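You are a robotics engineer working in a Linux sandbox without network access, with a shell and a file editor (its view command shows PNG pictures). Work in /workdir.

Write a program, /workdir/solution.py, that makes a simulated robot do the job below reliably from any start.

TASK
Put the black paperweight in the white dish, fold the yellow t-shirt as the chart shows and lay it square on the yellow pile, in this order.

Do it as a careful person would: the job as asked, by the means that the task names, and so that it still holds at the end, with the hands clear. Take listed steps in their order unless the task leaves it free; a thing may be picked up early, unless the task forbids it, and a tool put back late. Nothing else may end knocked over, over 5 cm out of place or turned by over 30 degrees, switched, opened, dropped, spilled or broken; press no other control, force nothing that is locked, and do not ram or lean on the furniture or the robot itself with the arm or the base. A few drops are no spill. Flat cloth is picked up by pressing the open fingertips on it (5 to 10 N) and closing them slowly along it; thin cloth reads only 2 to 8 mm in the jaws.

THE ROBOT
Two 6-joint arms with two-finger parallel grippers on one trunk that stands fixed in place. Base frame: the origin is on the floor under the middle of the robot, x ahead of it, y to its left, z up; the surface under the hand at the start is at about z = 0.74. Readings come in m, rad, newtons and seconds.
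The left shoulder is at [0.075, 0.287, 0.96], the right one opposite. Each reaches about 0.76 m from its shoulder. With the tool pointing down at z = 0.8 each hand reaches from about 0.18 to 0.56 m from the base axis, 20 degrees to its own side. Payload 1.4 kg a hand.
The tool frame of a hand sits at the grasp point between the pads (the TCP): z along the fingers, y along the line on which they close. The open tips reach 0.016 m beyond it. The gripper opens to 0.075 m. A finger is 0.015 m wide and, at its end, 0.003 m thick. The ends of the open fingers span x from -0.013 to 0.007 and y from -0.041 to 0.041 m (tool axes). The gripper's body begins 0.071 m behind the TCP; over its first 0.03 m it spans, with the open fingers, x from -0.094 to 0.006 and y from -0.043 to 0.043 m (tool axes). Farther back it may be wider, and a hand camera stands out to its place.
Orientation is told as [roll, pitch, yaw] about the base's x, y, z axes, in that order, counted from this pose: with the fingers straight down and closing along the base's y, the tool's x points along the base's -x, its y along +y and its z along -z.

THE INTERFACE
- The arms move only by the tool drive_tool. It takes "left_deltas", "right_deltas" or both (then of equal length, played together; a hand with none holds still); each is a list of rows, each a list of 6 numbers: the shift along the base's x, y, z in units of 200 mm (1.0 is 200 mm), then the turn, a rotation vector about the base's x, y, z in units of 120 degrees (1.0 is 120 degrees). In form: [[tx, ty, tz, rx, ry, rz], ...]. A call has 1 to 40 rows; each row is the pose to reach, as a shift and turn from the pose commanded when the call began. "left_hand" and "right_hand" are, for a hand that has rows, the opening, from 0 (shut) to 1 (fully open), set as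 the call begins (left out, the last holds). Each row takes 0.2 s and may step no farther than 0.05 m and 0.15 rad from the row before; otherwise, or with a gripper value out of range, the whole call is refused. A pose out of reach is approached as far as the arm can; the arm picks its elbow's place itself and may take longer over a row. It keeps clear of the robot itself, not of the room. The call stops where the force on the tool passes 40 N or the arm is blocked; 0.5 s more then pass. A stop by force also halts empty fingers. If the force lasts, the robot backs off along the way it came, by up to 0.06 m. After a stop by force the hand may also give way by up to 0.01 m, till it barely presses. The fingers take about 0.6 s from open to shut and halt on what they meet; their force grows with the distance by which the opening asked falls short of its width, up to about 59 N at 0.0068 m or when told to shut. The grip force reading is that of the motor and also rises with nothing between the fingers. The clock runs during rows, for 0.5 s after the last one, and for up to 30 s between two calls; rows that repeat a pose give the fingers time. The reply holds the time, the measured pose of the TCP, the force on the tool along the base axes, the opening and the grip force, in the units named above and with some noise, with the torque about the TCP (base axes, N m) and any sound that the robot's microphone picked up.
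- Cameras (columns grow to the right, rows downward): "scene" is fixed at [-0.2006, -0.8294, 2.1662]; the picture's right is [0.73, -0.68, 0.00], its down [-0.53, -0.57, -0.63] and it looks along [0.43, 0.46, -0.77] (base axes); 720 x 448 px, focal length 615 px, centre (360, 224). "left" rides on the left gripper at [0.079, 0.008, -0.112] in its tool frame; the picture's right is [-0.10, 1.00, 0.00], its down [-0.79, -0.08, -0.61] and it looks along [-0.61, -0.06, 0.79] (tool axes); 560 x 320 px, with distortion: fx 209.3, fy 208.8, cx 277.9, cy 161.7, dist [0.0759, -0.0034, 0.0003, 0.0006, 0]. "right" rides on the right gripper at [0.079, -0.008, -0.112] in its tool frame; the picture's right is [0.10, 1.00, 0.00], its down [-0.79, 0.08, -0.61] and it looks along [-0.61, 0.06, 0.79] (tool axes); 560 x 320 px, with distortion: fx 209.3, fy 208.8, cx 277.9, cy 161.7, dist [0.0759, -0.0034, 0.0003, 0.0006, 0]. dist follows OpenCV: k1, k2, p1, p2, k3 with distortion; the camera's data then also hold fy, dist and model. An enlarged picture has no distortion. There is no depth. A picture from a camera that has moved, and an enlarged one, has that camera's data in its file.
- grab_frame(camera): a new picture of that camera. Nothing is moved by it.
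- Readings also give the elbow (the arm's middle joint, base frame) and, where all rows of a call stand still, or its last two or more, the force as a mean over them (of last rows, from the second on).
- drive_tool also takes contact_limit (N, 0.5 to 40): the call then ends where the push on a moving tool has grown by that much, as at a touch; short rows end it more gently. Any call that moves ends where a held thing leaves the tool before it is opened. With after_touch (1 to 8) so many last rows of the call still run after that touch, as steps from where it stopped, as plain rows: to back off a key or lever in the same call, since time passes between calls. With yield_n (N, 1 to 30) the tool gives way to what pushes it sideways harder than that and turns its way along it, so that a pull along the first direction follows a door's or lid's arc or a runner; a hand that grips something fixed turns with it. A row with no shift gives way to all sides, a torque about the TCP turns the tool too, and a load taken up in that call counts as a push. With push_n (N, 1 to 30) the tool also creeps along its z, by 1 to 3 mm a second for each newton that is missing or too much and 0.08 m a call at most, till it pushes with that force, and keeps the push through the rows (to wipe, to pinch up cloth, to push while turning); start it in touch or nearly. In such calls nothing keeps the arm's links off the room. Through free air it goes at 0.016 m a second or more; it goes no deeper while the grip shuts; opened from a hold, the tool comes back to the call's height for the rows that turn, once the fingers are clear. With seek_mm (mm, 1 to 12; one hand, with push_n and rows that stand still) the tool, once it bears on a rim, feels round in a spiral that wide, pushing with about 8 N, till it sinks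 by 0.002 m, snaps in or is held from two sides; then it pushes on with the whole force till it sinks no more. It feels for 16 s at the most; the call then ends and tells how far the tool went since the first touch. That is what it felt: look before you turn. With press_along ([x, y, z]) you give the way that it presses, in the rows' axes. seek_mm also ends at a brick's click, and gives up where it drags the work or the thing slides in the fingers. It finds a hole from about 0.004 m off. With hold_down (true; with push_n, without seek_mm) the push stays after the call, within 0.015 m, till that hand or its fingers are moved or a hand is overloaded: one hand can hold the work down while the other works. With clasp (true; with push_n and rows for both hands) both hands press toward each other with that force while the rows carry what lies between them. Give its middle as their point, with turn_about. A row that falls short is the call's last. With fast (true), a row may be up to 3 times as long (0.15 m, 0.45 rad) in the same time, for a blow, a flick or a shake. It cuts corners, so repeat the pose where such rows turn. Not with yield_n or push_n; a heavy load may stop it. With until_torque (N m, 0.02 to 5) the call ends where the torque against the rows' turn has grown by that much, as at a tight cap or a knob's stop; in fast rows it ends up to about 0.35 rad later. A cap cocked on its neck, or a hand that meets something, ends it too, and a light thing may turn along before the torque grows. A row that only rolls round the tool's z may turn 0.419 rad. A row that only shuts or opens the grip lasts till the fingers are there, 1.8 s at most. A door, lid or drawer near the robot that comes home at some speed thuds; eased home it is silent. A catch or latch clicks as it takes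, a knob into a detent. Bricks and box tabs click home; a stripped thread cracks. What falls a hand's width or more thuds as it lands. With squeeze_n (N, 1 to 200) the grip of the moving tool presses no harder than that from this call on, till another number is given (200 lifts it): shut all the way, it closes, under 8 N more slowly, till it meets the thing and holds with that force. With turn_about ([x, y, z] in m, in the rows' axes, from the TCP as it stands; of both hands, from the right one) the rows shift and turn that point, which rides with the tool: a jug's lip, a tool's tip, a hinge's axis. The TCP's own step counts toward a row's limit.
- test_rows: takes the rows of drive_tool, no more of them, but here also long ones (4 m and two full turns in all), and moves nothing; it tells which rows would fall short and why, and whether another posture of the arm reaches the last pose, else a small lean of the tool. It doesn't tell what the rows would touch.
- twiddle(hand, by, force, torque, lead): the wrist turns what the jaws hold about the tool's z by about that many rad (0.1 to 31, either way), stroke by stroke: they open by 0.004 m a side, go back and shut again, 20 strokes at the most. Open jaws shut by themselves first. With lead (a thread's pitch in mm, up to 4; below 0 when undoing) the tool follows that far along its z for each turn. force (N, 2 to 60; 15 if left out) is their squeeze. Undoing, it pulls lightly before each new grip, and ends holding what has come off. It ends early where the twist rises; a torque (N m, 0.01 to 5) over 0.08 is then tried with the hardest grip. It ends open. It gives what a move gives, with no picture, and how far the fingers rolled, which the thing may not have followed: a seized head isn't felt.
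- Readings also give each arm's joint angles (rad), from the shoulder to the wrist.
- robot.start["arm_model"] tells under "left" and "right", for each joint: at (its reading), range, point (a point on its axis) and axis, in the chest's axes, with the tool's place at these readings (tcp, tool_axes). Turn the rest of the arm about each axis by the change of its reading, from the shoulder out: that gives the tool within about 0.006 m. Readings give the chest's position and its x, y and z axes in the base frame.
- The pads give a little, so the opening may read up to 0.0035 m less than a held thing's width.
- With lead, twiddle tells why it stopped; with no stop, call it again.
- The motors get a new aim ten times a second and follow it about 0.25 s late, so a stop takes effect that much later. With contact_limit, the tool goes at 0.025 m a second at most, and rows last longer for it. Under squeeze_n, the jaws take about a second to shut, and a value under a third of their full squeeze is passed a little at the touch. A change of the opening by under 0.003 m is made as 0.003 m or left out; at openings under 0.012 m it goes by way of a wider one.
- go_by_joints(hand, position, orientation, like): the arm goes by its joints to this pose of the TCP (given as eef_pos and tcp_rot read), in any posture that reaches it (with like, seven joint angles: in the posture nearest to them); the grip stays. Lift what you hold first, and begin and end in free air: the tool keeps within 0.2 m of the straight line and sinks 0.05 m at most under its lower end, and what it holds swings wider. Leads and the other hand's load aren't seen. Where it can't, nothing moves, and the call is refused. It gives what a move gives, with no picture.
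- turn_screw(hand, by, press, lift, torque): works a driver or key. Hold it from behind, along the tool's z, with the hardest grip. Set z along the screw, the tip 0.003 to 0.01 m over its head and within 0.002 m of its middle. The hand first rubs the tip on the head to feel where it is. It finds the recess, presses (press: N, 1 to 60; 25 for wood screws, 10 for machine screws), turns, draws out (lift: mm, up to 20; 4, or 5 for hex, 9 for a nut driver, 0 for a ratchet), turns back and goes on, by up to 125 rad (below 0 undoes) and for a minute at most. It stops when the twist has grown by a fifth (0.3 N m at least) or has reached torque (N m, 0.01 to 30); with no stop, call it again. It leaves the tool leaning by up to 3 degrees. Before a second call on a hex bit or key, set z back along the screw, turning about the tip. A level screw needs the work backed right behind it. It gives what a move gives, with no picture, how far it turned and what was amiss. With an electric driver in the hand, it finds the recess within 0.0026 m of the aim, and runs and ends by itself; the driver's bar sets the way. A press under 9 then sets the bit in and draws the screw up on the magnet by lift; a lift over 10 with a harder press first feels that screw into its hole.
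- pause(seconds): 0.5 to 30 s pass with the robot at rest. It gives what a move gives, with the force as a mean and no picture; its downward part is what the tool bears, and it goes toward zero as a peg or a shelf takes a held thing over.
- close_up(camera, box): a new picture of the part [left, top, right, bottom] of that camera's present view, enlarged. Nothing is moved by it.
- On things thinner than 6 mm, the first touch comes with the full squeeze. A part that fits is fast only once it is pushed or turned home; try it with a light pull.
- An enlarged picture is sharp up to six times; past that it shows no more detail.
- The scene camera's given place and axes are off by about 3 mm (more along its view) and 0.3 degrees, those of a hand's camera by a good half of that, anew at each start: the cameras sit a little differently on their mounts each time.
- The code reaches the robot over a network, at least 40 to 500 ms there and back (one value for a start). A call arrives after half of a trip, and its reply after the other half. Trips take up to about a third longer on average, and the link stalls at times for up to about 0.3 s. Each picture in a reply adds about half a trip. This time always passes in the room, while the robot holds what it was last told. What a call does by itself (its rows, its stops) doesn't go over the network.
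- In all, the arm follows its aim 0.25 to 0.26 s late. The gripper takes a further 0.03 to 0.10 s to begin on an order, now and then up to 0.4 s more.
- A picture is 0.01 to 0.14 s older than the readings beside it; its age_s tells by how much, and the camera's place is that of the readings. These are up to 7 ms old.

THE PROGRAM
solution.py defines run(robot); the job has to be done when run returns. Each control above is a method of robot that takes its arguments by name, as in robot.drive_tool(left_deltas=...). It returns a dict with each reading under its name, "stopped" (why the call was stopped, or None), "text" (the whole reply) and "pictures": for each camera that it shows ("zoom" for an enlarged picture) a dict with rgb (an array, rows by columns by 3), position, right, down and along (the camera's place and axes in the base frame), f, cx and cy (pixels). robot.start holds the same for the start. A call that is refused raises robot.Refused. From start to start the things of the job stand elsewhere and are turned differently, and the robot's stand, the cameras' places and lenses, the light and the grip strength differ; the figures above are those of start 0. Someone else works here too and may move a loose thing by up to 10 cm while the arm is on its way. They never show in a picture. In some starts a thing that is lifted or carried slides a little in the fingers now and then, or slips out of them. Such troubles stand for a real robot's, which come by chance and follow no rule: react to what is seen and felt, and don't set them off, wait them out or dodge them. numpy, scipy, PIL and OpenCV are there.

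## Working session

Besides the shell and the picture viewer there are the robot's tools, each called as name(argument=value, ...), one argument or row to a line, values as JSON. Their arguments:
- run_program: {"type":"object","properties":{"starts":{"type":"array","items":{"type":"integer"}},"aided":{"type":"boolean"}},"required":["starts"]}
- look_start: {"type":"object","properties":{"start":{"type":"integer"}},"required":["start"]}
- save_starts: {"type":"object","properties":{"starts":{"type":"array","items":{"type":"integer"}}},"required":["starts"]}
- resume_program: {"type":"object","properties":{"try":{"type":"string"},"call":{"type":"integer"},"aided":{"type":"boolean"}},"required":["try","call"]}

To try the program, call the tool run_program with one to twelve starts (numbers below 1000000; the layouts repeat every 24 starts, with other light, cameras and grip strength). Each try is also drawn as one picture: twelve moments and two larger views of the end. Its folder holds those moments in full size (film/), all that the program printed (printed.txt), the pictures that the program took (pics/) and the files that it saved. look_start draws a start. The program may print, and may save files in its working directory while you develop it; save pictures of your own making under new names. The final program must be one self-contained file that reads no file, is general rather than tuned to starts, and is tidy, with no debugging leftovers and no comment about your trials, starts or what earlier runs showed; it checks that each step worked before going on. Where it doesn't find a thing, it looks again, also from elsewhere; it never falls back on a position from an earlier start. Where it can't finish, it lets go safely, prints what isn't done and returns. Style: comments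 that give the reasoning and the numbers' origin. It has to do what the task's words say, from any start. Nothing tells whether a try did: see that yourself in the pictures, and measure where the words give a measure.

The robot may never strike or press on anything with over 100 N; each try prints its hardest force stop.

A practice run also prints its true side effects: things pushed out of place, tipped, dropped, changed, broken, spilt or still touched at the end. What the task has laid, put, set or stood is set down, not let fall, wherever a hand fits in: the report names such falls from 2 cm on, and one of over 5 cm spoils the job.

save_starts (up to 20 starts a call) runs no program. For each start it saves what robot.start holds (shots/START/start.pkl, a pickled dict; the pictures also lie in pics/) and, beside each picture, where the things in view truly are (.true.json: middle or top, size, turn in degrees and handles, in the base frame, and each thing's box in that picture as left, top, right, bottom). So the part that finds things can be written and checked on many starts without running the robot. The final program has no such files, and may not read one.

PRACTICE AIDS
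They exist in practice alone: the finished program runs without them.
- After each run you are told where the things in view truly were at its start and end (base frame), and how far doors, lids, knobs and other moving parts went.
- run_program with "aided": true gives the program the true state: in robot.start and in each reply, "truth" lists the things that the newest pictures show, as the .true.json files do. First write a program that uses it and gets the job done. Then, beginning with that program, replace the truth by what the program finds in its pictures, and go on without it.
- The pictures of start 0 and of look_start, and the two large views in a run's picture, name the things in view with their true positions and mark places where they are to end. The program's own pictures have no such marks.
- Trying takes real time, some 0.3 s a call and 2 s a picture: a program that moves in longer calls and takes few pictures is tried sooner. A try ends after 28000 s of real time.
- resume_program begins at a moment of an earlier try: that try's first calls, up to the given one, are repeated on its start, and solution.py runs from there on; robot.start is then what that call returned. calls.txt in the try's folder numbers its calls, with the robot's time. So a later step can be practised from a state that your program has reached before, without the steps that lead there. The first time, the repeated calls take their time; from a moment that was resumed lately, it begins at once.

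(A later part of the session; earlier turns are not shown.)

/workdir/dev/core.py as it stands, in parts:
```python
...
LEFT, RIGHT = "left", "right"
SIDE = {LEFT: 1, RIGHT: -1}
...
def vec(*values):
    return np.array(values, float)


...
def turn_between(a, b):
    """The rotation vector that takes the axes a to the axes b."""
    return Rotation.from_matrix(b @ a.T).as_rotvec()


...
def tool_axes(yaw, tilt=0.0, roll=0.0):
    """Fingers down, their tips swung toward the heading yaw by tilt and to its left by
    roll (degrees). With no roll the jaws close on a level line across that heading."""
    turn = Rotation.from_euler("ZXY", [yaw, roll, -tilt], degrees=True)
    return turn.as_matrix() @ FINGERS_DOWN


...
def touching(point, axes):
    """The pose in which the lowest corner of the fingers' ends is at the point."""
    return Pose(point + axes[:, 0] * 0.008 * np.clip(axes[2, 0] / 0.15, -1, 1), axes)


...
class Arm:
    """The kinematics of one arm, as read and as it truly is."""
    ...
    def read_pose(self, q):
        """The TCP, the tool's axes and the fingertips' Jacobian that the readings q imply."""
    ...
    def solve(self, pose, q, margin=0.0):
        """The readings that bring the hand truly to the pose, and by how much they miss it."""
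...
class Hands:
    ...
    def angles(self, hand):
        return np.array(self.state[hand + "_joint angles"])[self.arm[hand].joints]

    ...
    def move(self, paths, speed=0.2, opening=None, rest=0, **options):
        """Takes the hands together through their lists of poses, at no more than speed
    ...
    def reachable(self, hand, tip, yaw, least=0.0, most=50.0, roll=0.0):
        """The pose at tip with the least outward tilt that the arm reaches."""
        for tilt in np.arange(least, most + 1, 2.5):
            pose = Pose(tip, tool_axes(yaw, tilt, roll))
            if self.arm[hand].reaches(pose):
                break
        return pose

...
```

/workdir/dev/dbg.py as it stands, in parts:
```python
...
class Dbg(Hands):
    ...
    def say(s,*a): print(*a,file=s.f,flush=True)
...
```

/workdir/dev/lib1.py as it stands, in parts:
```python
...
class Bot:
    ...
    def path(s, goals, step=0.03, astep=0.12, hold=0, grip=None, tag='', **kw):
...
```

```bash
cd /workdir && cat dev/dbg.py dev/steps.py dev/late.py dev/e10.py dev/e11.py dev/build.py dev/grid.py dev/zs.py
```

```text
# ---- development helpers
import time, json
np.set_printoptions(precision=4, suppress=True, linewidth=190)
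KEYS = __KEYS__
CAL = __CAL__
class Dbg(Hands):
    def __init__(s, robot):
        if CAL: robot.start.setdefault('arm_model',CAL['model']); robot.start.setdefault('chest position',[0,0,0.96])
        super().__init__(robot); s.n=0; s.pics=True; s.t0=time.time(); s.f=open('log.txt','w'); s.scene=robot.start.get('pictures',{}).get('scene'); s.tr={}; s.note(robot.start)
        p=np.r_[robot.start['left_eef_pos'],robot.start['right_eef_pos']]
        s.start=min(KEYS,key=lambda k:np.linalg.norm(p-KEYS[k]))
        if CAL:
            s.start=CAL['start']; s.scene=None
            for h in SIDE:
                s.arm[h].error=np.array(CAL['error'][h]); p=np.array(s.state[h+'_eef_pos']); r=list(s.state[h+'_tcp_rot'])
                s.start_from_reading(h)
                s.call('go_by_joints',hand=h,position=p.tolist(),orientation=r,like=list(s.state[h+'_joint angles']))
    def note(s,r):
        for o in r.get('truth',[]):
            if o['name']=='folded yellow t-shirt' and o['centre'][2]<0.76: continue
            s.tr[o['name']]=o
    def say(s,*a): print(*a,file=s.f,flush=True)
    def call(s, control, **kw):
        r=super().call(control,**kw); s.n+=1; s.note(r)
        for l in r['text'].split('\n'):
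            if 'reach' in l or 'stopped' in l or 'sound' in l or 'hear' in l or 'left the' in l: s.say(f'   !![{s.n}]',l[:330])
        return r
    def move(s, paths, tag='', **kw):
        r=super().move(paths,**kw)
        if tag: s.say(f"[{s.n}] {tag:8} t={s.state['time']:.0f} w={time.time()-s.t0:.0f} "+' | '.join(f"{h[0]} {s.where(h).tip.round(3)} e={((s.where(h).tip-s.goal[h].tip)*1e3).round().astype(int)} {np.degrees(np.linalg.norm(turn_between(s.where(h).axes,s.goal[h].axes))):.0f}d F={np.round(s.state[h+'_wrist_force']).astype(int)} o={s.opening(h)*1e3:.1f}" for h in paths))
        return r
    def zoom(s, p, half=0.15):
        if s.scene is None: s.scene = s.call('grab_frame',camera='scene')['pictures']['scene']
        c = s.scene
        d = np.array(p)-c['position']; z = d@c['along']
        u = c['cx']+c['f']*(d@c['right'])/z; v = c['cy']+c['f']*(d@c['down'])/z; w = c['f']*half/z
        try: s.call('close_up', camera='scene', box=[int(max(0,u-w*1.6)), int(max(0,v-w)), int(min(720,u+w*1.6)), int(min(448,v+w))])
        except Exception as e: s.say('zoom',e)
    def tips(s,h,name=None):
        p=s.call('close_up',camera=h,box=[170,60,390,200])['pictures']['zoom']
        if name: s.save(name,p['rgb'])
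    def save(s,name,rgb): cv2.imwrite(f'{s.n:03d}_{name}.png',np.clip(rgb,0,255).astype(np.uint8)[...,::-1])
    def true_shirt(s):
        c=np.array(s.tr['yellow t-shirt']['own_corners']); o=(c[0]+c[1])/2; return Frame(o[0],o[1],bearing((c[2]+c[3])/2-o))
    def top(s,name,views,F,u=(-0.05,0.5),v=(-0.28,0.28),z=0.005,marks=()):
        U,W=np.meshgrid(np.arange(u[1],u[0],-0.001),np.arange(v[1],v[0],-0.001),indexing='ij')
        P=F.origin+U[...,None]*F.u+W[...,None]*F.v+z*UP; out=[]
        for w in views:
            im=np.clip(sample(w.rgb,w.pixels(P)),0,255).astype(np.uint8)
            for m in marks: cv2.polylines(im,[np.array([((v[1]-b)*1e3,(u[1]-a)*1e3) for a,b in m]).round().astype(np.int32)],True,(255,0,0),1)
            out.append(im)
        s.save(name,np.hstack(out))

def survey(b):
    b.move({LEFT:b.reachable(LEFT,vec(0.38,0.24,0.94),-75),RIGHT:b.reachable(RIGHT,vec(0.36,-0.14,0.94),80)},rest=1,tag='v1')
    views=[b.look(h) for h in SIDE]
    S=rough_shirt(views[0]); T=b.true_shirt(); anchor=np.r_[T.origin[:2],T.yaw]
    S,n=calibrate(views,S,(0.06,0.04,0.02,0.01))
    e=lambda S:np.r_[(S.origin-T.origin)[:2]*1e3,S.yaw-T.yaw].round(1)
    for u,v,z,turn,tilt in ((0.27,0.19,0.87,-40,0),(0.12,0.15,0.9,30,-5),(0.09,0.16,0.83,-40,-10)):
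        g={}
        for h,sg in SIDE.items():
            p=S(u,sg*v,z-TABLE); p[0]=max(p[0],0.27); g[h]=b.reachable(h,p,b.arm[h].bearing(p)+sg*turn,tilt)
        b.move(g,rest=1)
        views+=[b.look(h) for h in SIDE]
        S,n=calibrate(views,S,(0.025,0.01,0.005))
    b.say('shirt',e(S),n)
    S,n=calibrate(views,S,(0.01,0.005),anchor)
    json.dump(dict(model=b.robot.start['arm_model'],error={h:b.arm[h].error.tolist() for h in SIDE},S=[*S.origin[:2],S.yaw]),open('cal.json','w'))
    return S
def up(p,h): return Pose(p.tip+h*UP,p.axes)
def weight(b):
    W=np.array(b.tr['black paperweight']['centre']); D=np.array(b.tr['white dish']['centre'])
    put=b.reachable(RIGHT,vec(D[0],D[1],0.751),b.arm[RIGHT].bearing(D),least=5)
    tilt=np.degrees(np.arccos(-put.axes[2,2]))
    take=Pose(vec(W[0],W[1],0.787),tool_axes(b.arm[RIGHT].bearing(W),tilt))
    b.move({RIGHT:[up(take,0.08)]},opening=0.075); b.move({RIGHT:take},speed=0.1,tag='at w')
    b.set_opening([RIGHT],0,squeeze_n=30,rest=2,tag='grip')
    b.move({RIGHT:[up(take,0.06),up(put,0.09),up(put,0.02)]},tag='carry'); b.move({RIGHT:Pose(put.tip,put.axes,3)},speed=0.05,rest=1,tag='put')
    b.set_opening([RIGHT],0.06); b.move({RIGHT:up(put,0.1)})
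def state(b):
    t=b.tr['yellow t-shirt']; b.say({k:t[k] for k in ('own_corners','neck','top_z','corners') if k in t})
def reach(b,h,p,yaw,least,most=47):
    return touching(p,b.reachable(h,p,yaw,least,most).axes)
def pinch(b,g,opening,slide,force=6):
    hs=list(g)
    b.move({h:up(p,0.012) for h,p in g.items()},opening=opening,speed=0.12,tag='low')
    b.move({h:[p,Pose(p.tip,p.axes,force)] for h,p in g.items()},speed=0.06,tag='press')
    if b.pics:
        for h in hs: b.tips(h,'a'+h[0])
    b.move({h:Pose(p.tip+0.5*slide[h],p.axes,force) for h,p in g.items()},opening=opening/2,speed=0.05,squeeze_n=30)
    b.move({h:Pose(p.tip+slide[h],p.axes,force) for h,p in g.items()},opening=0,speed=0.05,rest=2,tag='pinch')
def back(p,d): return Pose(p.tip-d*p.axes[:,2],p.axes)
def level_grip(b,h,p,yaw):
    """least tilt that keeps the camera off the stand and reaches"""
    for tilt in np.r_[np.arange(0,47,2.5),np.arange(-2.5,-36,-2.5)]:
        g=touching(p,tool_axes(yaw,tilt))
        if (g.tip+g.axes@vec(0.082,0,-0.128))[0]>0.178 and b.arm[h].reaches(g): return g
def air(b,h,p,yaw):
    return level_grip(b,h,p,yaw) or b.stretched(h,p,tool_axes(yaw))
def park(b,h):
    sg=SIDE[h]; b.move({h:[up(b.goal[h],max(0,0.86-b.goal[h].tip[2])),b.reachable(h,vec(0.33,sg*0.36,0.93),0)]},speed=0.3)
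def stroke(b,h,S,sg,grip,inward,region,fold,land,tag):
    P=b.P; op=P['op']; m=vec(1,sg); turn=sg*np.degrees(np.arctan2(inward[0],-inward[1]))
    g=level_grip(b,h,S(*grip*m,0.001),S.yaw+turn)
    b.move({h:[up(b.goal[h],0.02),air(b,h,g.tip-0.09*g.axes[:,2]*[0.8 if g.axes[0,2]>0 else 0,0.8,1],S.yaw+turn)]},opening=0.075,rest=1,speed=0.25,tag='hover')
    view=b.look(h)
    A,n1=refit(FLAT_SHIRT,S,[view],region)
    b.say(tag,h,'refit',round(n1,2),(A(*grip*m)-S(*grip*m))[:2],round(A.yaw-S.yaw,1))
    if b.pics: b.top('hover',[view],S,marks=[S.local(np.array([A(*c) for c in FLAT_SHIRT.corners]))])
    g=air(b,h,A(*grip*m,0.001),A.yaw+turn)
    pinch(b,{h:g},op,{h:(A(*inward*m)-A.origin)*op/2})
    G=grip+inward*op/2; first=S.local(A(*G*m))*m; r=G[1]-fold; last=vec(G[0],G[1]-2*r+P['slack'])
    def pose(s,lift=0,on=0):
        w=first+s*(last-first)+on*inward*[-1,1]
        z=0.001+lift+np.interp(s,[0,0.1,0.3,0.5,0.7,0.9,1],np.array([0,0.3,0.6,0.68,0.52,0.2,0])*r*P['arc']+np.array([0,0.4,0.8,1,1,1,1])*land)
        return air(b,h,S(*w*m,z),S.yaw+turn*(1-2*s))
    b.move({h:[pose(s) for s in (0,0.1,0.3,0.5,0.7,0.9,1)]},speed=0.12,tag='over')
    b.move({h:pose(1,on=P['on'])},opening=0.025,speed=0.06)
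    b.move({h:pose(1,0.05,on=P['on'])})
    b.zoom(S(0.22,0),0.2)
    return A
def side(b,S,sg,fold=0.092):
    P=b.P; tip,low=vec(0.341,0.262),vec(0.249,0.205); t=unit(low-tip); n=vec(-t[1],t[0]); n*=-np.sign(n[1]); m=vec(1,sg)
    u=max(P['u'],0.195-S(0,sg*0.16)[0])
    stroke(b,LEFT,S,sg,vec(u,0.167-P['inside']),vec(0,-1),lambda u,v:(sg*v>0.03)&(u<0.2),P['hemfold'],0.008,'hem')
    for along in np.arange(P['along'],0.09,0.01):
        far=tip+along*t+P['inside']*n
        if level_grip(b,LEFT,S(*far*m,0.001),S.yaw+sg*32): break
    stroke(b,LEFT,S,sg,far,n,lambda u,v:(sg*v>0.172)|((sg*v>0)&(u>0.35)),fold,0.012+0.004*(sg>0),f'sleeve {along:.2f}')
def strip_views(b,S):
    views=[]
    for u in (0.3,0.1):
        p=S(u,0.04,0.21); p[0]=np.clip(p[0],0.3,0.5)
        b.move({LEFT:b.reachable(LEFT,p,-85)},opening=0.075,rest=1,speed=0.3,tag='view'); views.append(b.look(LEFT))
    return views
def overview(b,S,name,marks=()):
    b.top(name,strip_views(b,S),S,marks=marks,v=(-0.16,0.16)); state(b)

def tshirt(b):
    b.call('grab_frame',camera='scene'); return b.tr['yellow t-shirt']
def side_grip(b,h,p,yaw,tilt):
    return b.stretched(h,p,tool_axes(yaw,tilt))
def hem_fold(b,hands,spread,height=0.21):
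    t=tshirt(b); c=np.array(t['own_corners']); N=np.array(t['neck']); H=(c[0]+c[1])/2
    S=Frame(H[0],H[1],bearing(N-H)); op=0.032; b.say('strip',S.origin,S.yaw,np.linalg.norm((N-H)[:2]))
    def pose(h,F,u,z):
        p=F(u,SIDE[h]*spread,z); return side_grip(b,h,p,F.yaw-SIDE[h]*90,20 if spread else 0)
    g={h:touching(S(0.016,SIDE[h]*spread,0.003),pose(h,S,0.016,0.003).axes) for h in hands}
    b.move({h:up(p,0.07) for h,p in g.items()},opening=op,tag='hover')
    pinch(b,g,op,{h:S.u*op/2 for h in hands})
    L=Frame(0.265,S.origin[1]-0.04,S.yaw+5)
    b.move({h:[pose(h,S,0.03,0.03),pose(h,L,0,height)] for h in hands},speed=0.12,tag='lifted')
    b.zoom(S(0.15,0,0.08),0.22)
    t=tshirt(b); N=np.array(t['neck']); b.say('neck',N)
    E=Frame(N[0],N[1],bearing(N-L.origin))
    b.move({h:[pose(h,E,-0.21,0.2),pose(h,E,-0.13,0.125)] for h in hands},speed=0.12,tag='mid')
    b.zoom(S(0.15,0,0.08),0.22)
    b.move({h:[pose(h,E,-0.07,0.06),pose(h,E,-0.035,0.028)] for h in hands},speed=0.1,tag='end')
    b.move({h:pose(h,E,0.0,0.026) for h in hands},opening=0.025,speed=0.06)
    b.move({h:pose(h,E,0.0,0.09) for h in hands})
    b.zoom(E(-0.1,0),0.17); state(b)
    return E
def watch(b,p):
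    q=vec(np.clip(p[0],0.3,0.48),max(p[1]+0.27,0.05),0.9)
    b.move({LEFT:b.reachable(LEFT,q,bearing(p-q),25)},opening=0.075,speed=0.3)
def snap(b,name,h=LEFT): b.save(name,b.call('grab_frame',camera=h)['pictures'][h]['rgb'][::-1,::-1])
def turn_over(b,E):
    t=tshirt(b); N=np.array(t['neck']); E=Frame(N[0],N[1],E.yaw); op=0.04
    pile=b.tr['folded yellow t-shirt']; C=np.array(pile['centre']); Q=Frame(C[0],C[1],pile['turn']+90 if 'turn' in pile else 0); b.say(pile)
    b.move({LEFT:b.reachable(LEFT,vec(0.35,0.4,0.92),-30)},speed=0.3)
    g=b.reachable(RIGHT,E(-0.014,0,0.002),E.yaw+90,0); g=touching(g.tip,g.axes); b.say('reach',b.arm[RIGHT].reaches(g),np.degrees(np.arccos(-g.axes[2,2])))
    b.move({RIGHT:up(g,0.07)},opening=op,tag='hover')
    b.move({RIGHT:up(g,0.03)})
    pinch(b,{RIGHT:g},op,{RIGHT:-E.u*op/2})
    def pose(p,yaw): return side_grip(b,RIGHT,p,yaw,0)
    b.move({RIGHT:[pose(E(-0.05,0,0.06),E.yaw+90),pose(E(-0.13,0,0.17),E.yaw+90),pose(E(-0.18,-0.05,0.25),E.yaw+90)]},speed=0.12,tag='hang')
    b.zoom(E(-0.15,0,0.12),0.2); snap(b,'hang')
    T=0.042
    b.move({RIGHT:[pose((E(-0.18,-0.05,0.27)+Q(-0.1,0,0.27))/2,0),pose(Q(-0.10,0,T+0.225),Q.yaw-90)]},speed=0.2,rest=2,tag='turned')
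    watch(b,C); b.zoom(Q(0,0,0.15),0.22); snap(b,'turned')
    b.move({RIGHT:[pose(Q(-0.10,0,T+0.19),Q.yaw-90),pose(Q(-0.02,0,T+0.12),Q.yaw-90)]},speed=0.1,tag='mid')
    b.zoom(Q(0,0,0.1),0.2); snap(b,'mid')
    b.move({RIGHT:[pose(Q(0.05,0,T+0.06),Q.yaw-90),pose(Q(0.085,0,T+0.022),Q.yaw-90)]},speed=0.1,tag='end')
    snap(b,'end')
    b.move({RIGHT:pose(Q(0.12,0,T+0.02),Q.yaw-90)},opening=0.03,speed=0.06)
    b.move({RIGHT:pose(Q(0.125,0,T+0.1),Q.yaw-90)}); snap(b,'free')
    b.move({RIGHT:b.reachable(RIGHT,Q(0.0,0,0.25),0)},opening=0.075,rest=1)
    b.top('pile',[b.look(RIGHT)],Q,u=(-0.18,0.18),v=(-0.16,0.16),z=0.055,marks=[[(-.1145,-.0945),(-.1145,.0945),(.1145,.0945),(.1145,-.0945)]]); b.zoom(Q(0,0,0.05),0.15); state(b)

def run(robot):
    b=Dbg(robot); b.pics=True
    b.P=dict(op=0.03,along=0.02,inside=0.016,slack=0.005,arc=1.0,on=0.035,u=0.02,hemfold=0.088)
    b.P.update({5:{},24:dict(u=0.06),27:dict(u=0.1),1:{},7:dict(u=0.06,arc=0.7),2:dict(u=0.04,on=0.05),29:dict(u=0.14)}.get(b.start,{}))
    S=survey(b); weight(b); park(b,RIGHT)
    M=[[(0,0.09),(0.43,0.09),(0.43,-0.09),(0,-0.09)]]
    side(b,S,-1)
    views=strip_views(b,S); b.top('half',views,S,marks=M)
    S,n=refit(FLAT_SHIRT,S,views,lambda u,v:v>-0.04); b.say('S',S.origin,S.yaw,n)
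    side(b,S,1)
    overview(b,S,'top',M)

def run(robot):
    b=Dbg(robot); b.pics=False
    b.move({LEFT:b.reachable(LEFT,vec(0.3,0.25,0.86),-90,10),RIGHT:b.reachable(RIGHT,vec(0.3,0.0,0.86),90,20)},speed=0.3)
    E=hem_fold(b,[LEFT,RIGHT],0.055)
    turn_over(b,E)
import sys,glob,pickle,os,json
K={}
for d in glob.glob('/workdir/shots/*/start.pkl'):
    st=pickle.load(open(d,'rb')); K[int(d.split('/')[-2])]=list(st['left_eef_pos'])+list(st['right_eef_pos'])
names=[a for a in sys.argv[1:] if not a.startswith('@')]; cal=[a[1:] for a in sys.argv[1:] if a.startswith('@')]
C=dict(json.load(open(f'/workdir/runs/{cal[0]}/cal.json')),start=int(cal[0].split('start')[1])) if cal else None
s=''.join(open(f'/workdir/dev/{n}.py').read() for n in names).replace('__KEYS__',repr(K)).replace('__CAL__',repr(C))
compile(s,'solution.py','exec'); open('/workdir/solution.py','w').write(s)
import sys,glob,cv2,numpy as np,os
# usage: grid.py run 'pattern' height [starts...]  : one row per start
run,pat,H=sys.argv[1],sys.argv[2].split(','),int(sys.argv[3]); W=1900
ds=[f'/workdir/runs/{run}_start{s}' for s in sys.argv[4:]] or sorted(glob.glob(f'/workdir/runs/{run}_*'))
ims=[]
for d in ds:
    for f in sorted(sum((glob.glob(d+'/'+p) for p in pat),[])):
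        im=cv2.imread(f); s=H/im.shape[0]; im=cv2.resize(im,None,fx=s,fy=s,interpolation=cv2.INTER_AREA)[:H]
        t=d.split('start')[-1]+':'+os.path.basename(f)[:-4]
        cv2.putText(im,t,(3,14),0,0.5,(255,255,255),3);cv2.putText(im,t,(3,14),0,0.5,(0,0,200),1); ims.append(im)
rows=[];cur=[]
for im in ims:
    if sum(i.shape[1] for i in cur)+im.shape[1]>W: rows.append(cur);cur=[]
    cur.append(im)
rows.append(cur); w=max(sum(i.shape[1] for i in r) for r in rows); out=np.zeros((H*len(rows),w,3),np.uint8)
for k,r in enumerate(rows):
    x=0
    for im in r: out[k*H:k*H+im.shape[0],x:x+im.shape[1]]=im; x+=im.shape[1]
cv2.imwrite('/tmp/sheet.png',out); print(out.shape,len(ims))
import cv2,glob,numpy as np,sys
run=sys.argv[1]; idx=eval(sys.argv[2]); rows=[]
for s in sys.argv[3:]:
    fs=[f for f in sorted(glob.glob(f'/workdir/runs/{run}_start{s}/pics/*zoom.png')) if cv2.imread(f).shape[0]==448]
    fs=fs[idx] if isinstance(idx,slice) else [fs[i] for i in idx]
    W=min(640,1900//len(fs)); ims=[cv2.resize(cv2.imread(f),(W,W*5//8),interpolation=cv2.INTER_AREA) for f in fs]
    cv2.putText(ims[0],s,(3,18),0,0.7,(0,0,255),2); rows.append(np.hstack(ims))
w=max(r.shape[1] for r in rows); cv2.imwrite('/tmp/sheet.png',np.vstack([np.pad(r,((0,0),(0,w-r.shape[1]),(0,0))) for r in rows]))
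```

```bash
cd /workdir && sed -i "s/pile\['turn'\]+90 if 'turn' in pile else 0/pile['yaw']+90/" dev/late.py && python3 dev/build.py core dbg steps late e11 @016_start24 && tail -5 runs/016_start24/calls.txt | cut -c1-200 && tail -3 runs/016_start24/log.txt | cut -c1-600
```

```text
68 110.9 s close_up
69 113.6 s drive_tool
70 113.8 s grab_frame
71 115.3 s drive_tool
72 115.5 s grab_frame
[69] view     t=114 w=593 l [0.5   0.16  0.948] e=[ 0  0 -2] 0d F=[ 2 -1  0] o=75.1
[71] view     t=115 w=596 l [0.363 0.162 0.951] e=[-2 -1  1] 0d F=[ 2 -1  1] o=75.1
{'own_corners': [[0.268, 0.133, 0.757], [0.277, 0.165, 0.756], [0.604, 0.079, 0.757], [0.612, 0.185, 0.749]], 'neck': [0.686, 0.142, 0.742], 'top_z': 0.776, 'corners': [[0.262, 0.061, 0.744], [0.683, 0.06, 0.743], [0.679, 0.229, 0.75], [0.266, 0.219, 0.755]]}
```

resume_program(
  try="016_start24",
  call=72,
  aided=true,
)

```text
start 24: the program ran to its end; ended at 189 s after 45 calls; force stops 0; side effects: none; picture: runs/017_start24/film.png
truly, at the start (base frame, m): black paperweight middle [0.394, -0.251, 0.794], turned -94.0 degrees; tee dish top [0.63, -0.291, 0.744], turned -110.0 degrees; yellow t-shirt middle [0.498, 0.137, 0.742], its own corners (two of the hem, then the upper outer ends) [[0.277, -0.042, 0.742], [0.257, 0.29, 0.742], [0.598, 0.396, 0.743], [0.627, -0.108, 0.743]], the middle of its top edge [0.701, 0.149, 0.742], 100% lying open; folded yellow t-shirt middle [0.411, -0.255, 0.771], turned -92.0 degrees; folded yellow t-shirt middle [0.41, -0.254, 0.75], turned -95.0 degrees; white dish middle [0.63, -0.291, 0.748], turned -110.0 degrees
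truly, at the end (base frame, m): black paperweight middle [0.623, -0.287, 0.756], turned -101.0 degrees; tee dish top [0.63, -0.291, 0.744], turned -110.0 degrees; yellow t-shirt middle [0.467, 0.143, 0.748], its own corners (two of the hem, then the upper outer ends) [[0.248, 0.182, 0.757], [0.265, 0.213, 0.756], [0.555, 0.05, 0.76], [0.598, 0.153, 0.75]], the middle of its top edge [0.65, 0.082, 0.742], 49% lying open; white dish middle [0.63, -0.291, 0.748], turned -110.0 degrees; folding chart middle [0.834, -0.152, 0.873], turned -90.0 degrees; folded yellow t-shirt middle [0.388, -0.254, 0.771], turned -93.0 degrees; folded yellow t-shirt middle [0.4, -0.254, 0.75], turned -95.0 degrees
```

```bash
cd /workdir && cat runs/017_start24/log.txt | cut -c1-330; ls runs/017_start24 runs/017_start24/pics | head -60; python3 dev/zs.py 017 'slice(-8,None)' 24
```

```text
strip [0.2725 0.149  0.74  ] -0.9698480056278 0.4135592460579258
   !![5] right hand out of reach, approached as far as the arm can: row 3 (row 3: the arm would meet the other arm; short by 0.009 m and 0.0 rad)
[5] hover    t=123 w=8 l [0.281 0.208 0.812] e=[-9 12 -4] 3d F=[0 4 1] o=40.1 | r [0.288 0.082 0.816] e=[  0 -19   0] 2d F=[-2 -6  1] o=32.3
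   !![6] left hand out of reach, approached as far as the arm can: row 1 (row 1: the arm would meet the other arm; short by 0.011 m and 0.0 rad)
   !![6] right hand out of reach, approached as far as the arm can: row 1 (row 1: the arm would meet the other arm; short by 0.021 m and 0.017 rad)
[6] low      t=124 w=9 l [0.28  0.208 0.804] e=[-10  12  47] 3d F=[1 4 3] o=32.3 | r [0.287 0.08  0.809] e=[  0 -22  52] 3d F=[-1 -4  0] o=32.3
   !![7] left hand out of reach, approached as far as the arm can: row 1 (row 1: the arm would meet the other arm; short by 0.023 m and 0.017 rad)
   !![7] right hand out of reach, approached as far as the arm can: row 1 (row 1: the arm would meet the other arm; short by 0.021 m and 0.017 rad)
[7] press    t=125 w=11 l [0.281 0.209 0.799] e=[-9 13 54] 3d F=[1 4 0] o=32.3 | r [0.288 0.08  0.804] e=[  0 -21  58] 3d F=[-1 -6  2] o=32.3
   !![8] left hand out of reach, approached as far as the arm can: row 1 (row 1: the arm would meet the other arm; short by 0.025 m and 0.017 rad)
   !![9] left hand out of reach, approached as far as the arm can: row 1 (row 1: the arm would meet the other arm; short by 0.027 m and 0.017 rad)
   !![9] right hand out of reach, approached as far as the arm can: row 1 (row 1: the arm would meet the other arm; short by 0.003 m and 0.0 rad)
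[9] pinch    t=127 w=14 l [0.275 0.213 0.791] e=[-30  18  45] 5d F=[-1  5  1] o=0.0 | r [0.293 0.092 0.767] e=[-10  -9  21] 2d F=[-1 -5  2] o=0.0
   !![10] left hand out of reach, approached as far as the arm can: row 5 (row 5: the arm would meet the other arm; short by 0.006 m and 0.0 rad)
[10] lifted   t=129 w=22 l [0.294 0.179 0.836] e=[  33   15 -114] 5d F=[-2  4  0] o=0.0 | r [0.291 0.069 0.822] e=[  22   15 -128] 6d F=[ 2 -4 -2] o=0.0
neck [0.686 0.142 0.742]
   !![14] left hand out of reach, approached as far as the arm can: row 1 (row 1: the arm would meet the other arm; short by 0.034 m and 0.035 rad)
   !![14] right hand out of reach, approached as far as the arm can: row 1 (row 1: the arm would meet the other arm; short by 0.011 m and 0.0 rad)
[14] mid      t=131 w=28 l [0.292 0.179 0.836] e=[-260   -8  -29] 5d F=[-2  4 -1] o=0.0 | r [0.29  0.068 0.823] e=[-270   -9  -42] 24d F=[ 2 -4 -4] o=0.0
[16] end      t=135 w=32 l [0.654 0.186 0.778] e=[ 7 -8 10] 3d F=[-7  0  1] o=0.0 | r [0.644 0.109 0.795] e=[-11  25  27] 6d F=[-6 -3  1] o=0.0
{'own_corners': [[0.268, 0.131, 0.756], [0.277, 0.165, 0.756], [0.604, 0.079, 0.757], [0.612, 0.185, 0.749]], 'neck': [0.686, 0.142, 0.742], 'top_z': 0.774, 'corners': [[0.262, 0.061, 0.743], [0.683, 0.06, 0.743], [0.679, 0.229, 0.75], [0.266, 0.218, 0.755]]}
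{'name': 'folded yellow t-shirt', 'centre': [0.388, -0.254, 0.771], 'size': [0.189, 0.229, 0.021], 'yaw': -93.0, 'tilt': 0, 'foot_top_z': [0.761, 0.782]}
reach False 50.00000000000001
   !![22] stopped in row 15 (right hand): the arm was blocked; the commanded pose is now the measured one
[22] hover    t=146 w=69 r [0.379 0.045 0.763] e=[0 0 0] 0d F=[-2  1  2] o=39.8
   !![23] right hand out of reach, approached as far as the arm can: row 3 (row 3: joint 4 at its end (1 is at the shoulder); short by 0.033 m and 0.122 rad)
   !![24] right hand out of reach, approached as far as the arm can: row 4 (row 4: joint 4 at its end (1 is at the shoulder); short by 0.023 m and 0.07 rad)
   !![24] stopped in row 5 (right hand): the arm was blocked; the commanded pose is now the measured one
[24] low      t=149 w=88 r [0.356 0.032 0.767] e=[0 0 0] 0d F=[1 0 2] o=39.8
   !![25] stopped in row 14 (right hand): the arm was blocked; the commanded pose is now the measured one
[25] press    t=153 w=115 r [0.357 0.037 0.765] e=[0 0 0] 0d F=[ 0 -1  3] o=39.8
   !![26] stopped in row 15 (right hand): the arm was blocked (hand on something outside); the commanded pose is now the measured one
   !![27] stopped in row 13 (right hand): the arm was blocked (forearm on something outside); the commanded pose is now the measured one
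[27] pinch    t=160 w=172 r [0.355 0.034 0.757] e=[0 0 0] 0d F=[3 1 1] o=0.0
[28] hang     t=168 w=228 r [0.509 0.079 0.957] e=[ -2   1 -33] 6d F=[7 6 4] o=0.0
   !![31] stopped in row 40 (right hand): the arm was blocked; the commanded pose is now the measured one
[31] turned   t=178 w=240 r [ 0.584 -0.144  0.979] e=[0 0 0] 0d F=[3 0 4] o=0.0
   !![35] right hand out of reach, approached as far as the arm can: row 1 (row 1: joint 4 at its end (1 is at the shoulder); short by 0.021 m and 0.07 rad)
[35] mid      t=183 w=247 r [ 0.583 -0.144  0.975] e=[215 109  73] 51d F=[3 1 3] o=0.0
   !![38] right hand out of reach, approached as far as the arm can: row 1 (row 1: joint 4 at its end (1 is at the shoulder); short by 0.034 m and 0.122 rad)
[38] end      t=184 w=250 r [ 0.583 -0.144  0.975] e=[110 115 171] 51d F=[5 1 5] o=0.0
   !![40] right hand out of reach, approached as far as the arm can: row 1 (row 1: joint 4 at its end (1 is at the shoulder); short by 0.029 m and 0.122 rad)
   !![41] right hand out of reach, approached as far as the arm can: row 1 (row 1: joint 4 at its end (1 is at the shoulder); short by 0.027 m and 0.14 rad)
   !![43] right hand out of reach, approached as far as the arm can: row 1 (row 1: joint 4 at its end (1 is at the shoulder); short by 0.023 m and 0.105 rad)
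{'own_corners': [[0.248, 0.182, 0.757], [0.265, 0.213, 0.756], [0.555, 0.05, 0.76], [0.598, 0.153, 0.75]], 'neck': [0.65, 0.082, 0.742], 'top_z': 0.767, 'corners': [[0.616, 0.01, 0.743], [0.676, 0.164, 0.749], [0.269, 0.277, 0.742], [0.23, 0.115, 0.739]]}
runs/017_start24:
030_hang.png
034_turned.png
037_mid.png
039_end.png
042_free.png
044_pile.png
calls.txt
film
film.png
log.txt
pics
printed.txt
solution.py

runs/017_start24/pics:
090_left.json
090_left.png
094_scene.json
094_scene.png
102_scene.json
102_scene.png
103_zoom.json
103_zoom.png
104_scene.json
104_scene.png
106_zoom.json
106_zoom.png
111_zoom.json
111_zoom.png
112_scene.json
112_scene.png
124_zoom.json
124_zoom.png
125_left.json
125_left.png
129_zoom.json
129_zoom.png
130_left.json
130_left.png
132_zoom.json
132_zoom.png
133_left.json
133_left.png
135_left.json
135_left.png
138_left.json
138_left.png
141_right.json
141_right.png
142_zoom.json
142_zoom.png
```

View /workdir/runs/017_start24/film.png

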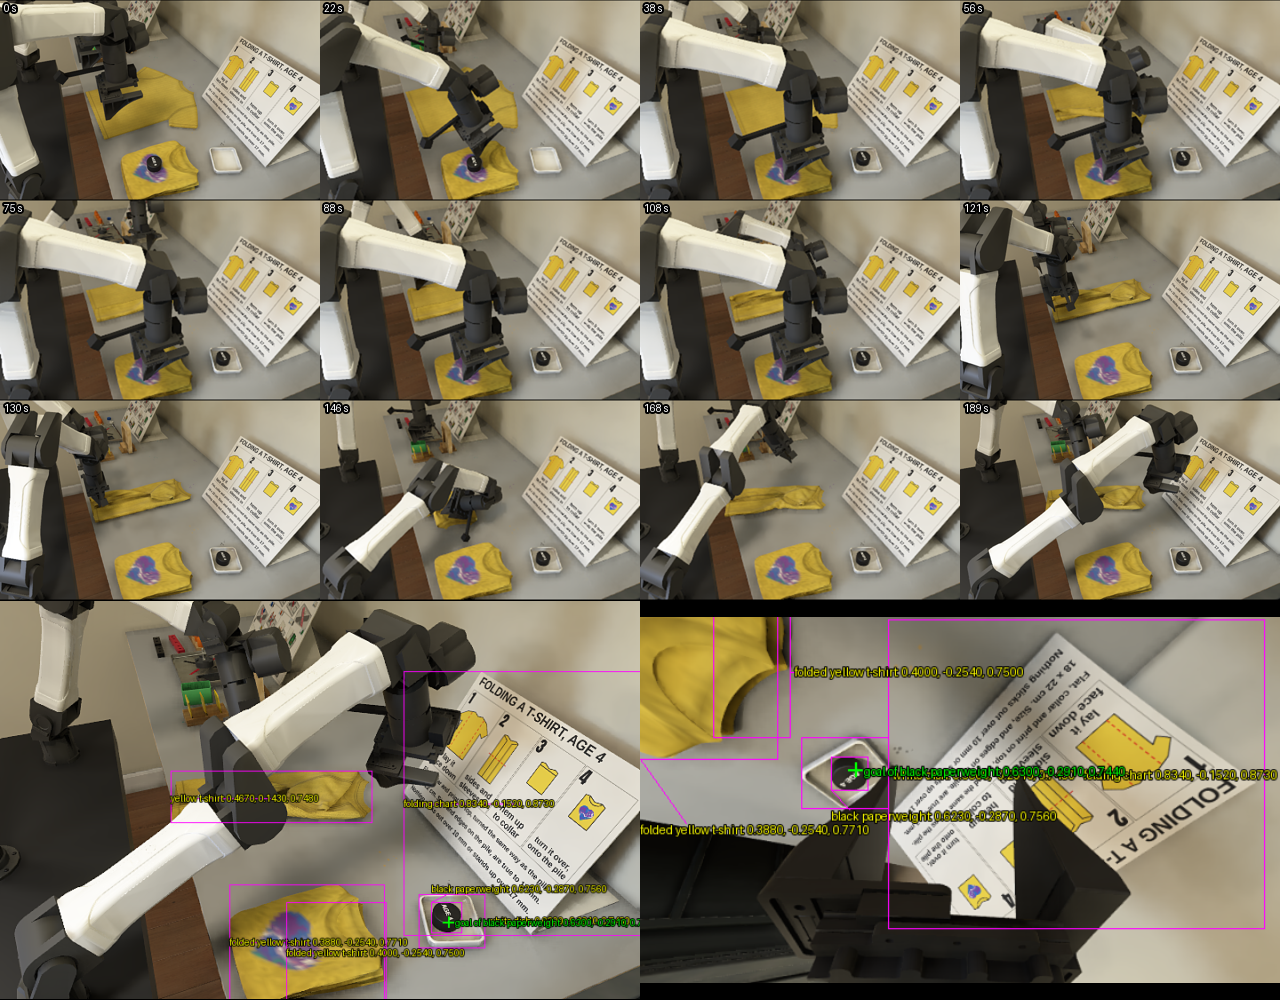

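```bash
cd /workdir && cat dev/e9.py; cat dev/an9.py; cat dev/off.py; sed -n 1,60p dev/gfit2.py; ls runs | tr '\n' ' '
```

```text
import re
def run(robot):
    b=Dbg(robot); rng=np.random.default_rng(b.start+100); out=[]
    b.move({LEFT:b.reachable(LEFT,vec(0.45,0.2,0.88),-15,20),RIGHT:b.reachable(RIGHT,vec(0.28,-0.05,0.84),80,35)},rest=2,tag='v1')
    t0=time.time()
    for k in range(400):
        if time.time()-t0>400: break
        for h in SIDE: b.arm[h].error=rng.normal(size=12)*Arm.USUAL_ERROR
        P=dict(xh=rng.uniform(0.17,0.29),yc=rng.uniform(0.02,0.18),yaw=rng.uniform(-4,4),sg=int(rng.choice([-1,1])),nt=rng.uniform(25,47),ny=rng.uniform(65,100),nx=rng.uniform(0.23,0.28),along=rng.uniform(0.02,0.08),ft=rng.uniform(0,40))
        S=Frame(P['xh'],P['yc'],P['yaw']); sg=P['sg']
        tip,low=vec(0.341,0.262),vec(0.249,0.205); t=unit(low-tip); n=vec(-t[1],t[0]); n*=-np.sign(n[1])
        G={LEFT:tip+P['along']*t+0.02*n,RIGHT:vec(max(0.02,P['nx']-S(0,sg*0.16)[0]),0.157)}
        def pose(h,s,lift=0):
            u,v=G[h]; r=v-0.09
            z=0.001+lift+np.interp(s,[0,0.1,0.3,0.5,0.7,0.9,1],np.array([0,0.35,0.68,0.75,0.55,0.2,0])*r+np.array([0,5,10,12,12,12,8])*1e-3)
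            p=S(u,sg*(v-2*r*s),z)
            if h==LEFT: return b.reachable(h,p,b.arm[h].bearing(p),least=P['ft'],most=47)
            return b.reachable(h,p,P['ny'],least=P['nt'],most=47)
        args={}; P['reach']={}
        for h in SIDE:
            tcp,tool=b.command[h]; rows=[]; q=b.angles(h); worst=0
            for s,l in [(0,0.05),(0,0),(0.1,0),(0.3,0),(0.5,0),(0.7,0),(0.9,0),(1,0),(1,0.05)]:
                q,m=b.arm[h].solve(pose(h,s,l),q); worst=max(worst,m); p,ax,_=b.arm[h].read_pose(q)
                rows.append(np.r_[(p-tcp)/0.2,turn_between(tool,ax)/np.radians(120)].tolist())
            args[h+'_deltas']=rows; P['reach'][h]=float(worst)
        try: r=robot.test_rows(**args)
        except Exception as e: b.say('ref',e); continue
        out.append(dict(P,text=r['text']))
    json.dump(out,open('col.json','w')); print(len(out))
import json,re,glob,collections,numpy as np,sys
D=[r for f in glob.glob(f'runs/{sys.argv[1]}_*/col.json') for r in json.load(open(f))]
for r in D:
    r['why']=[(h,int(i),('arm' if 'other arm' in w else 'body' if 'body' in w else w[:25]),float(s)) for h,i,w,s in re.findall(r'(left|right) hand would fall short: row [^(]*\(row (\d+): ([^;]*); short by ([\d.]+)',r['text'])]
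    r['arm']=any(w[2]=='arm' and w[1]>1 for w in r['why']); r['body']=any(w[2]=='body' for w in r['why']); r['far']=max(r['reach'].values())>0.004
for sg in (-1,1):
    d=[r for r in D if r['sg']==sg]; print('sg',sg,len(d),collections.Counter(w[:3] for r in d for w in r['why']).most_common(12))
    for key in ('arm','body','far'):
        print(' ',key,round(np.mean([r[key] for r in d]),2))
        for p in ('xh','yc','nt','ny','nx','along','ft'):
            v=np.array([r[p] for r in d]); y=np.array([r[key] for r in d]); e=np.percentile(v,[0,20,40,60,80,100])
            m=[y[(v>=a)&(v<=b)].mean() for a,b in zip(e,e[1:])]
            if np.ptp(m)>0.08: print('     ',p,e.round(2),np.round(m,2))
g=[r for r in D if r['nt']>36 and r['ft']>22 and r['nx']>0.248]
print(len(g))
for r in g:
    if r['why']: print({k:round(v,3) for k,v in r.items() if isinstance(v,(int,float))},r['why'])
import sys,json,glob,pickle,time
sys.path.insert(0,'/workdir/dev')
from core import *
np.set_printoptions(precision=4, suppress=True, linewidth=170)
def truth(s,name):
    for c in ('scene','left','right'):
        r=[o for o in json.load(open(f'/workdir/shots/{s}/pics/000_{c}.true.json'))['things'] if o['name']==name]
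        if r: return max(r,key=lambda o:o.get('centre',[0,0,0])[2])
def true_shirt(T):
    c=np.array(T['own_corners']); o=(c[0]+c[1])/2; return Frame(o[0],o[1],bearing((c[2]+c[3])/2-o))
def loadpic(f):
    c={k:(np.array(v) if isinstance(v,list) else v) for k,v in json.load(open(f[:-4]+'.json')).items()}; c['rgb']=cv2.imread(f)[...,::-1].copy(); return c
def views010(s):
    d=json.load(open(f'/workdir/runs/010_start{s}/cal.json')); V={}
    for h in SIDE:
        A=Arm(h,d['model'][h],vec(0,0,0.96)); V[h]=[]
        for e,f in zip([e for e in d['data'] if e['h']==h],sorted(glob.glob(f'/workdir/runs/010_start{s}/pics/*_{h}.png'))[1:]):
            V[h].append(View(loadpic(f),A,np.array(e['q'])[A.joints],np.array(e['p']),Rotation.from_euler('xyz',e['r']).as_matrix()@FINGERS_DOWN))
    return V
import pickle,numpy as np
from scipy.optimize import least_squares
np.set_printoptions(precision=3,suppress=True,linewidth=170)
ok,hit,bhit=pickle.load(open('/tmp/g.pkl','rb'))
init=[(0,0,0,0,.045),(1,-.19,0,0,.035),(1,-.12,0,0,.035),(1,-.06,0,0,.035),(1,0,0,0,.045),(2,0,0,.04,.04),(2,.03,0,0,.04),(2,-.02,0,0,.04),(3,0,0,0,.04),
(4,-.045,0,-.1,.045),(4,-.06,0.03,-.085,.03),(4,-.06,-0.03,-.085,.03),(4,.079,0,-.112,.03),(4,.03,0,-.115,.03),(4,0,0.035,-0.0,.012),(4,0,-0.035,-0.0,.012),(4,-0.02,0.035,-0.045,.02),(4,-0.02,-0.035,-0.045,.02)]
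link=np.array([i[0] for i in init]); x0=np.array([i[1:] for i in init],float)
def cen(F,x,mirror=False):
    c=x[:,:3].copy()
    return np.einsum('nkij,kj->nki',F[:,link][...,:3],c)+F[:,link][...,3]
def gap(F,x,arg=False):
    a,b=cen(F[:,0],x),cen(F[:,1],x)
    d=np.linalg.norm(a[:,:,None]-b[:,None],axis=-1)-x[:,3][:,None]-x[:,3][None]
    d=d.reshape(len(F),-1)
    return (d.min(1),d.argmin(1)) if arg else d.min(1)
g=gap(ok,x0); okn=ok[g<0.06]; print(len(okn))
mid=hit[:,1]
print('init',np.percentile(gap(mid,x0),[0,10,50,90,100]),(g<0).sum())
best=None
for seed in range(3):
  rng=np.random.default_rng(seed)
  def res(z):
    x=z.reshape(-1,4)
    return np.r_[np.minimum(gap(okn,x),0)/0.003,np.minimum(gap(hit[:,0],x),0)/0.002,np.maximum(gap(hit[:,1],x),0)/0.002,(z-x0.ravel())/0.015]
  r=least_squares(res,x0.ravel()+rng.normal(size=x0.size)*0.005*(seed>0),loss='soft_l1',max_nfev=25,x_scale=0.01); print(r.cost)
  if best is None or r.cost<best.cost: best=r
x=best.x.reshape(-1,4); print(np.c_[link,x])
print(np.percentile(gap(hit[:,1],x),[0,10,50,90,95,100]),np.sort(gap(ok,x))[:10])
import collections
K=len(x); print(collections.Counter(tuple(sorted(divmod(int(a),K))) for a in gap(mid,x,True)[1]).most_common(30))
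pickle.dump((link,x),open('dev/spheres.pkl','wb'))
# body
B=bhit[:,1]; c=cen(B,x)
k=(c[...,0]-x[:,3]).argmin(1)
for i in range(0,len(B),4):
    front=c[i,:,0]-x[:,3]; o=np.argsort(front+np.where(c[i,:,2]>1.05,1,0))[:2]; print([(int(j),c[i,j].round(3).tolist(),round(front[j],3)) for j in o])
002_start0 004_start5 005_start5 006_start5 007_start5 008_start24 008_start5 009_start1 009_start24 009_start27 009_start4 009_start5 009_start6 010_start2 010_start24 010_start27 010_start3 010_start4 010_start5 011_start1 011_start11 011_start24 011_start25 011_start27 011_start3 011_start30 011_start6 012_start1 012_start11 012_start3 012_start6 013_start1 013_start11 013_start3 013_start6 014_start1 014_start2 014_start24 014_start27 014_start5 014_start7 015_start1 015_start2 015_start24 015_start27 015_start5 015_start7 016_start1 016_start2 016_start24 016_start27 016_start29 016_start5 016_start7 017_start24 
```

```bash
cd /workdir && cat > dev/e12.py <<'E'
def run(robot):
    b=Dbg(robot); rng=np.random.default_rng(b.start+100); out=[]
    b.move({LEFT:b.reachable(LEFT,vec(0.3,0.22,0.86),-90,35),RIGHT:b.reachable(RIGHT,vec(0.3,0.0,0.86),90,35)},rest=2,tag='v1',opening=0.032)
    t0=time.time()
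    for k in range(900):
        if time.time()-t0>300: break
        for h in SIDE: b.arm[h].error=rng.normal(size=12)*Arm.USUAL_ERROR
        P=dict(x=rng.uniform(0.185,0.28),yc=rng.uniform(0.02,0.18),sp=rng.uniform(0.045,0.075))
        args={}
        for h,sg in SIDE.items():
            P[h[0]+'yaw']=yaw=rng.uniform(75,135); P[h[0]+'tilt']=tilt=rng.uniform(22,47); P[h[0]+'roll']=roll=rng.choice([0,rng.uniform(0,20)])
            tcp,tool=b.command[h]; rows=[]; q=b.angles(h); worst=0
            for x,z in [(0.29,0.84),(P['x'],0.742)]:
                q,m=b.arm[h].solve(touching(vec(x,P['yc']+sg*P['sp'],z),tool_axes(-sg*yaw,tilt,-sg*roll)),q); worst=max(worst,m); p,ax,_=b.arm[h].read_pose(q)
                rows.append(np.r_[(p-tcp)/0.2,turn_between(tool,ax)/np.radians(120)].tolist())
            args[h+'_deltas']=rows; P[h[0]+'miss']=float(worst); P[h[0]+'q']=q.tolist()
        try: r=robot.test_rows(**args)
        except Exception as e: b.say('ref',e); continue
        out.append(dict(P,text=r['text']))
    json.dump(out,open('col.json','w')); print(len(out))
E
python3 - <<'E'
import sys; sys.path.insert(0,'dev')
from core import *
print(tool_axes(-90,35,-15)[:,2], tool_axes(90,35,15)[:,2])
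E
python3 dev/build.py core dbg steps e12
```

```text
[-0.21201215 -0.57357644 -0.79124012] [-0.21201215  0.57357644 -0.79124012]
```

run_program(
  starts=[5,24,7],
  aided=true,
)

```text
start 5: the program ran to its end; ended at 73 s after 901 calls; force stops 0; side effects: none; picture: runs/018_start5/film.png
truly, at the start (base frame, m): black paperweight middle [0.389, -0.257, 0.794], turned -89.0 degrees; tee dish top [0.652, -0.187, 0.744], turned -100.0 degrees; yellow t-shirt middle [0.512, 0.146, 0.742], its own corners (two of the hem, then the upper outer ends) [[0.28, -0.02, 0.742], [0.281, 0.313, 0.742], [0.628, 0.398, 0.743], [0.626, -0.107, 0.743]], the middle of its top edge [0.715, 0.145, 0.742], 100% lying open; folded yellow t-shirt middle [0.407, -0.259, 0.771], turned -88.0 degrees; folded yellow t-shirt middle [0.405, -0.255, 0.75], turned -90.0 degrees
truly, at the end (base frame, m): black paperweight middle [0.389, -0.257, 0.794], turned -89.0 degrees; tee dish top [0.652, -0.187, 0.744], turned -100.0 degrees; yellow t-shirt middle [0.512, 0.146, 0.742], its own corners (two of the hem, then the upper outer ends) [[0.28, -0.02, 0.742], [0.281, 0.313, 0.742], [0.628, 0.398, 0.743], [0.626, -0.107, 0.743]], the middle of its top edge [0.715, 0.145, 0.742], 100% lying open; folded yellow t-shirt middle [0.407, -0.259, 0.771], turned -88.0 degrees; folded yellow t-shirt middle [0.405, -0.255, 0.75], turned -90.0 degrees; cup divider middle [0.399, 0.58, 0.778], turned -90.0 degrees; divider block middle [0.4, 0.58, 0.75], turned -90.0 degrees; cup divider middle [0.439, 0.58, 0.778], turned -90.0 degrees; white dish middle [0.652, -0.187, 0.748], turned -100.0 degrees
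900

start 24: the program ran to its end; ended at 158 s after 844 calls; force stops 0; side effects: none; picture: runs/018_start24/film.png
truly, at the start (base frame, m): black paperweight middle [0.394, -0.251, 0.794], turned -94.0 degrees; tee dish top [0.63, -0.291, 0.744], turned -110.0 degrees; yellow t-shirt middle [0.498, 0.137, 0.742], its own corners (two of the hem, then the upper outer ends) [[0.277, -0.042, 0.742], [0.257, 0.29, 0.742], [0.598, 0.396, 0.743], [0.627, -0.108, 0.743]], the middle of its top edge [0.701, 0.149, 0.742], 100% lying open; folded yellow t-shirt middle [0.411, -0.255, 0.771], turned -92.0 degrees; folded yellow t-shirt middle [0.41, -0.254, 0.75], turned -95.0 degrees; white dish middle [0.63, -0.291, 0.748], turned -110.0 degrees
truly, at the end (base frame, m): black paperweight middle [0.394, -0.251, 0.794], turned -94.0 degrees; tee dish top [0.63, -0.291, 0.744], turned -110.0 degrees; yellow t-shirt middle [0.498, 0.137, 0.742], its own corners (two of the hem, then the upper outer ends) [[0.277, -0.042, 0.742], [0.257, 0.29, 0.742], [0.598, 0.396, 0.743], [0.627, -0.108, 0.743]], the middle of its top edge [0.701, 0.149, 0.742], 100% lying open; folded yellow t-shirt middle [0.411, -0.255, 0.771], turned -92.0 degrees; folded yellow t-shirt middle [0.41, -0.254, 0.75], turned -95.0 degrees; cup divider middle [0.399, 0.58, 0.778], turned -90.0 degrees; divider block middle [0.4, 0.58, 0.75], turned -90.0 degrees; cup divider middle [0.439, 0.58, 0.778], turned -90.0 degrees
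843

start 7: the program ran to its end; ended at 179 s after 762 calls; force stops 0; side effects: none; picture: runs/018_start7/film.png
truly, at the start (base frame, m): black paperweight middle [0.301, -0.292, 0.794], turned -91.0 degrees; tee dish top [0.532, -0.391, 0.744], turned -77.0 degrees; yellow t-shirt middle [0.406, 0.029, 0.742], its own corners (two of the hem, then the upper outer ends) [[0.179, -0.143, 0.742], [0.17, 0.189, 0.742], [0.514, 0.284, 0.743], [0.527, -0.22, 0.743]], the middle of its top edge [0.609, 0.034, 0.742], 100% lying open; folded yellow t-shirt middle [0.319, -0.296, 0.771], turned -90.0 degrees; folded yellow t-shirt middle [0.317, -0.293, 0.75], turned -93.0 degrees; white dish middle [0.532, -0.391, 0.748], turned -77.0 degrees
truly, at the end (base frame, m): black paperweight middle [0.301, -0.292, 0.794], turned -91.0 degrees; tee dish top [0.532, -0.391, 0.744], turned -77.0 degrees; yellow t-shirt middle [0.406, 0.029, 0.742], its own corners (two of the hem, then the upper outer ends) [[0.179, -0.143, 0.742], [0.17, 0.189, 0.742], [0.514, 0.284, 0.743], [0.527, -0.22, 0.743]], the middle of its top edge [0.609, 0.034, 0.742], 100% lying open; cup divider middle [0.299, 0.48, 0.778], turned -90.0 degrees; cup divider middle [0.339, 0.48, 0.778], turned -90.0 degrees; cup divider middle [0.259, 0.48, 0.778], turned -90.0 degrees; divider block middle [0.3, 0.48, 0.75], turned -90.0 degrees; folded yellow t-shirt middle [0.319, -0.296, 0.771], turned -90.0 degrees; folded yellow t-shirt middle [0.317, -0.293, 0.75], turned -93.0 degrees; blank panel middle [0.46, 0.54, 0.818], turned -90.0 degrees; panel rest middle [0.46, 0.54, 0.757], turned -90.0 degrees; split cup middle [0.3, 0.595, 0.764], turned -98.0 degrees
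761
```

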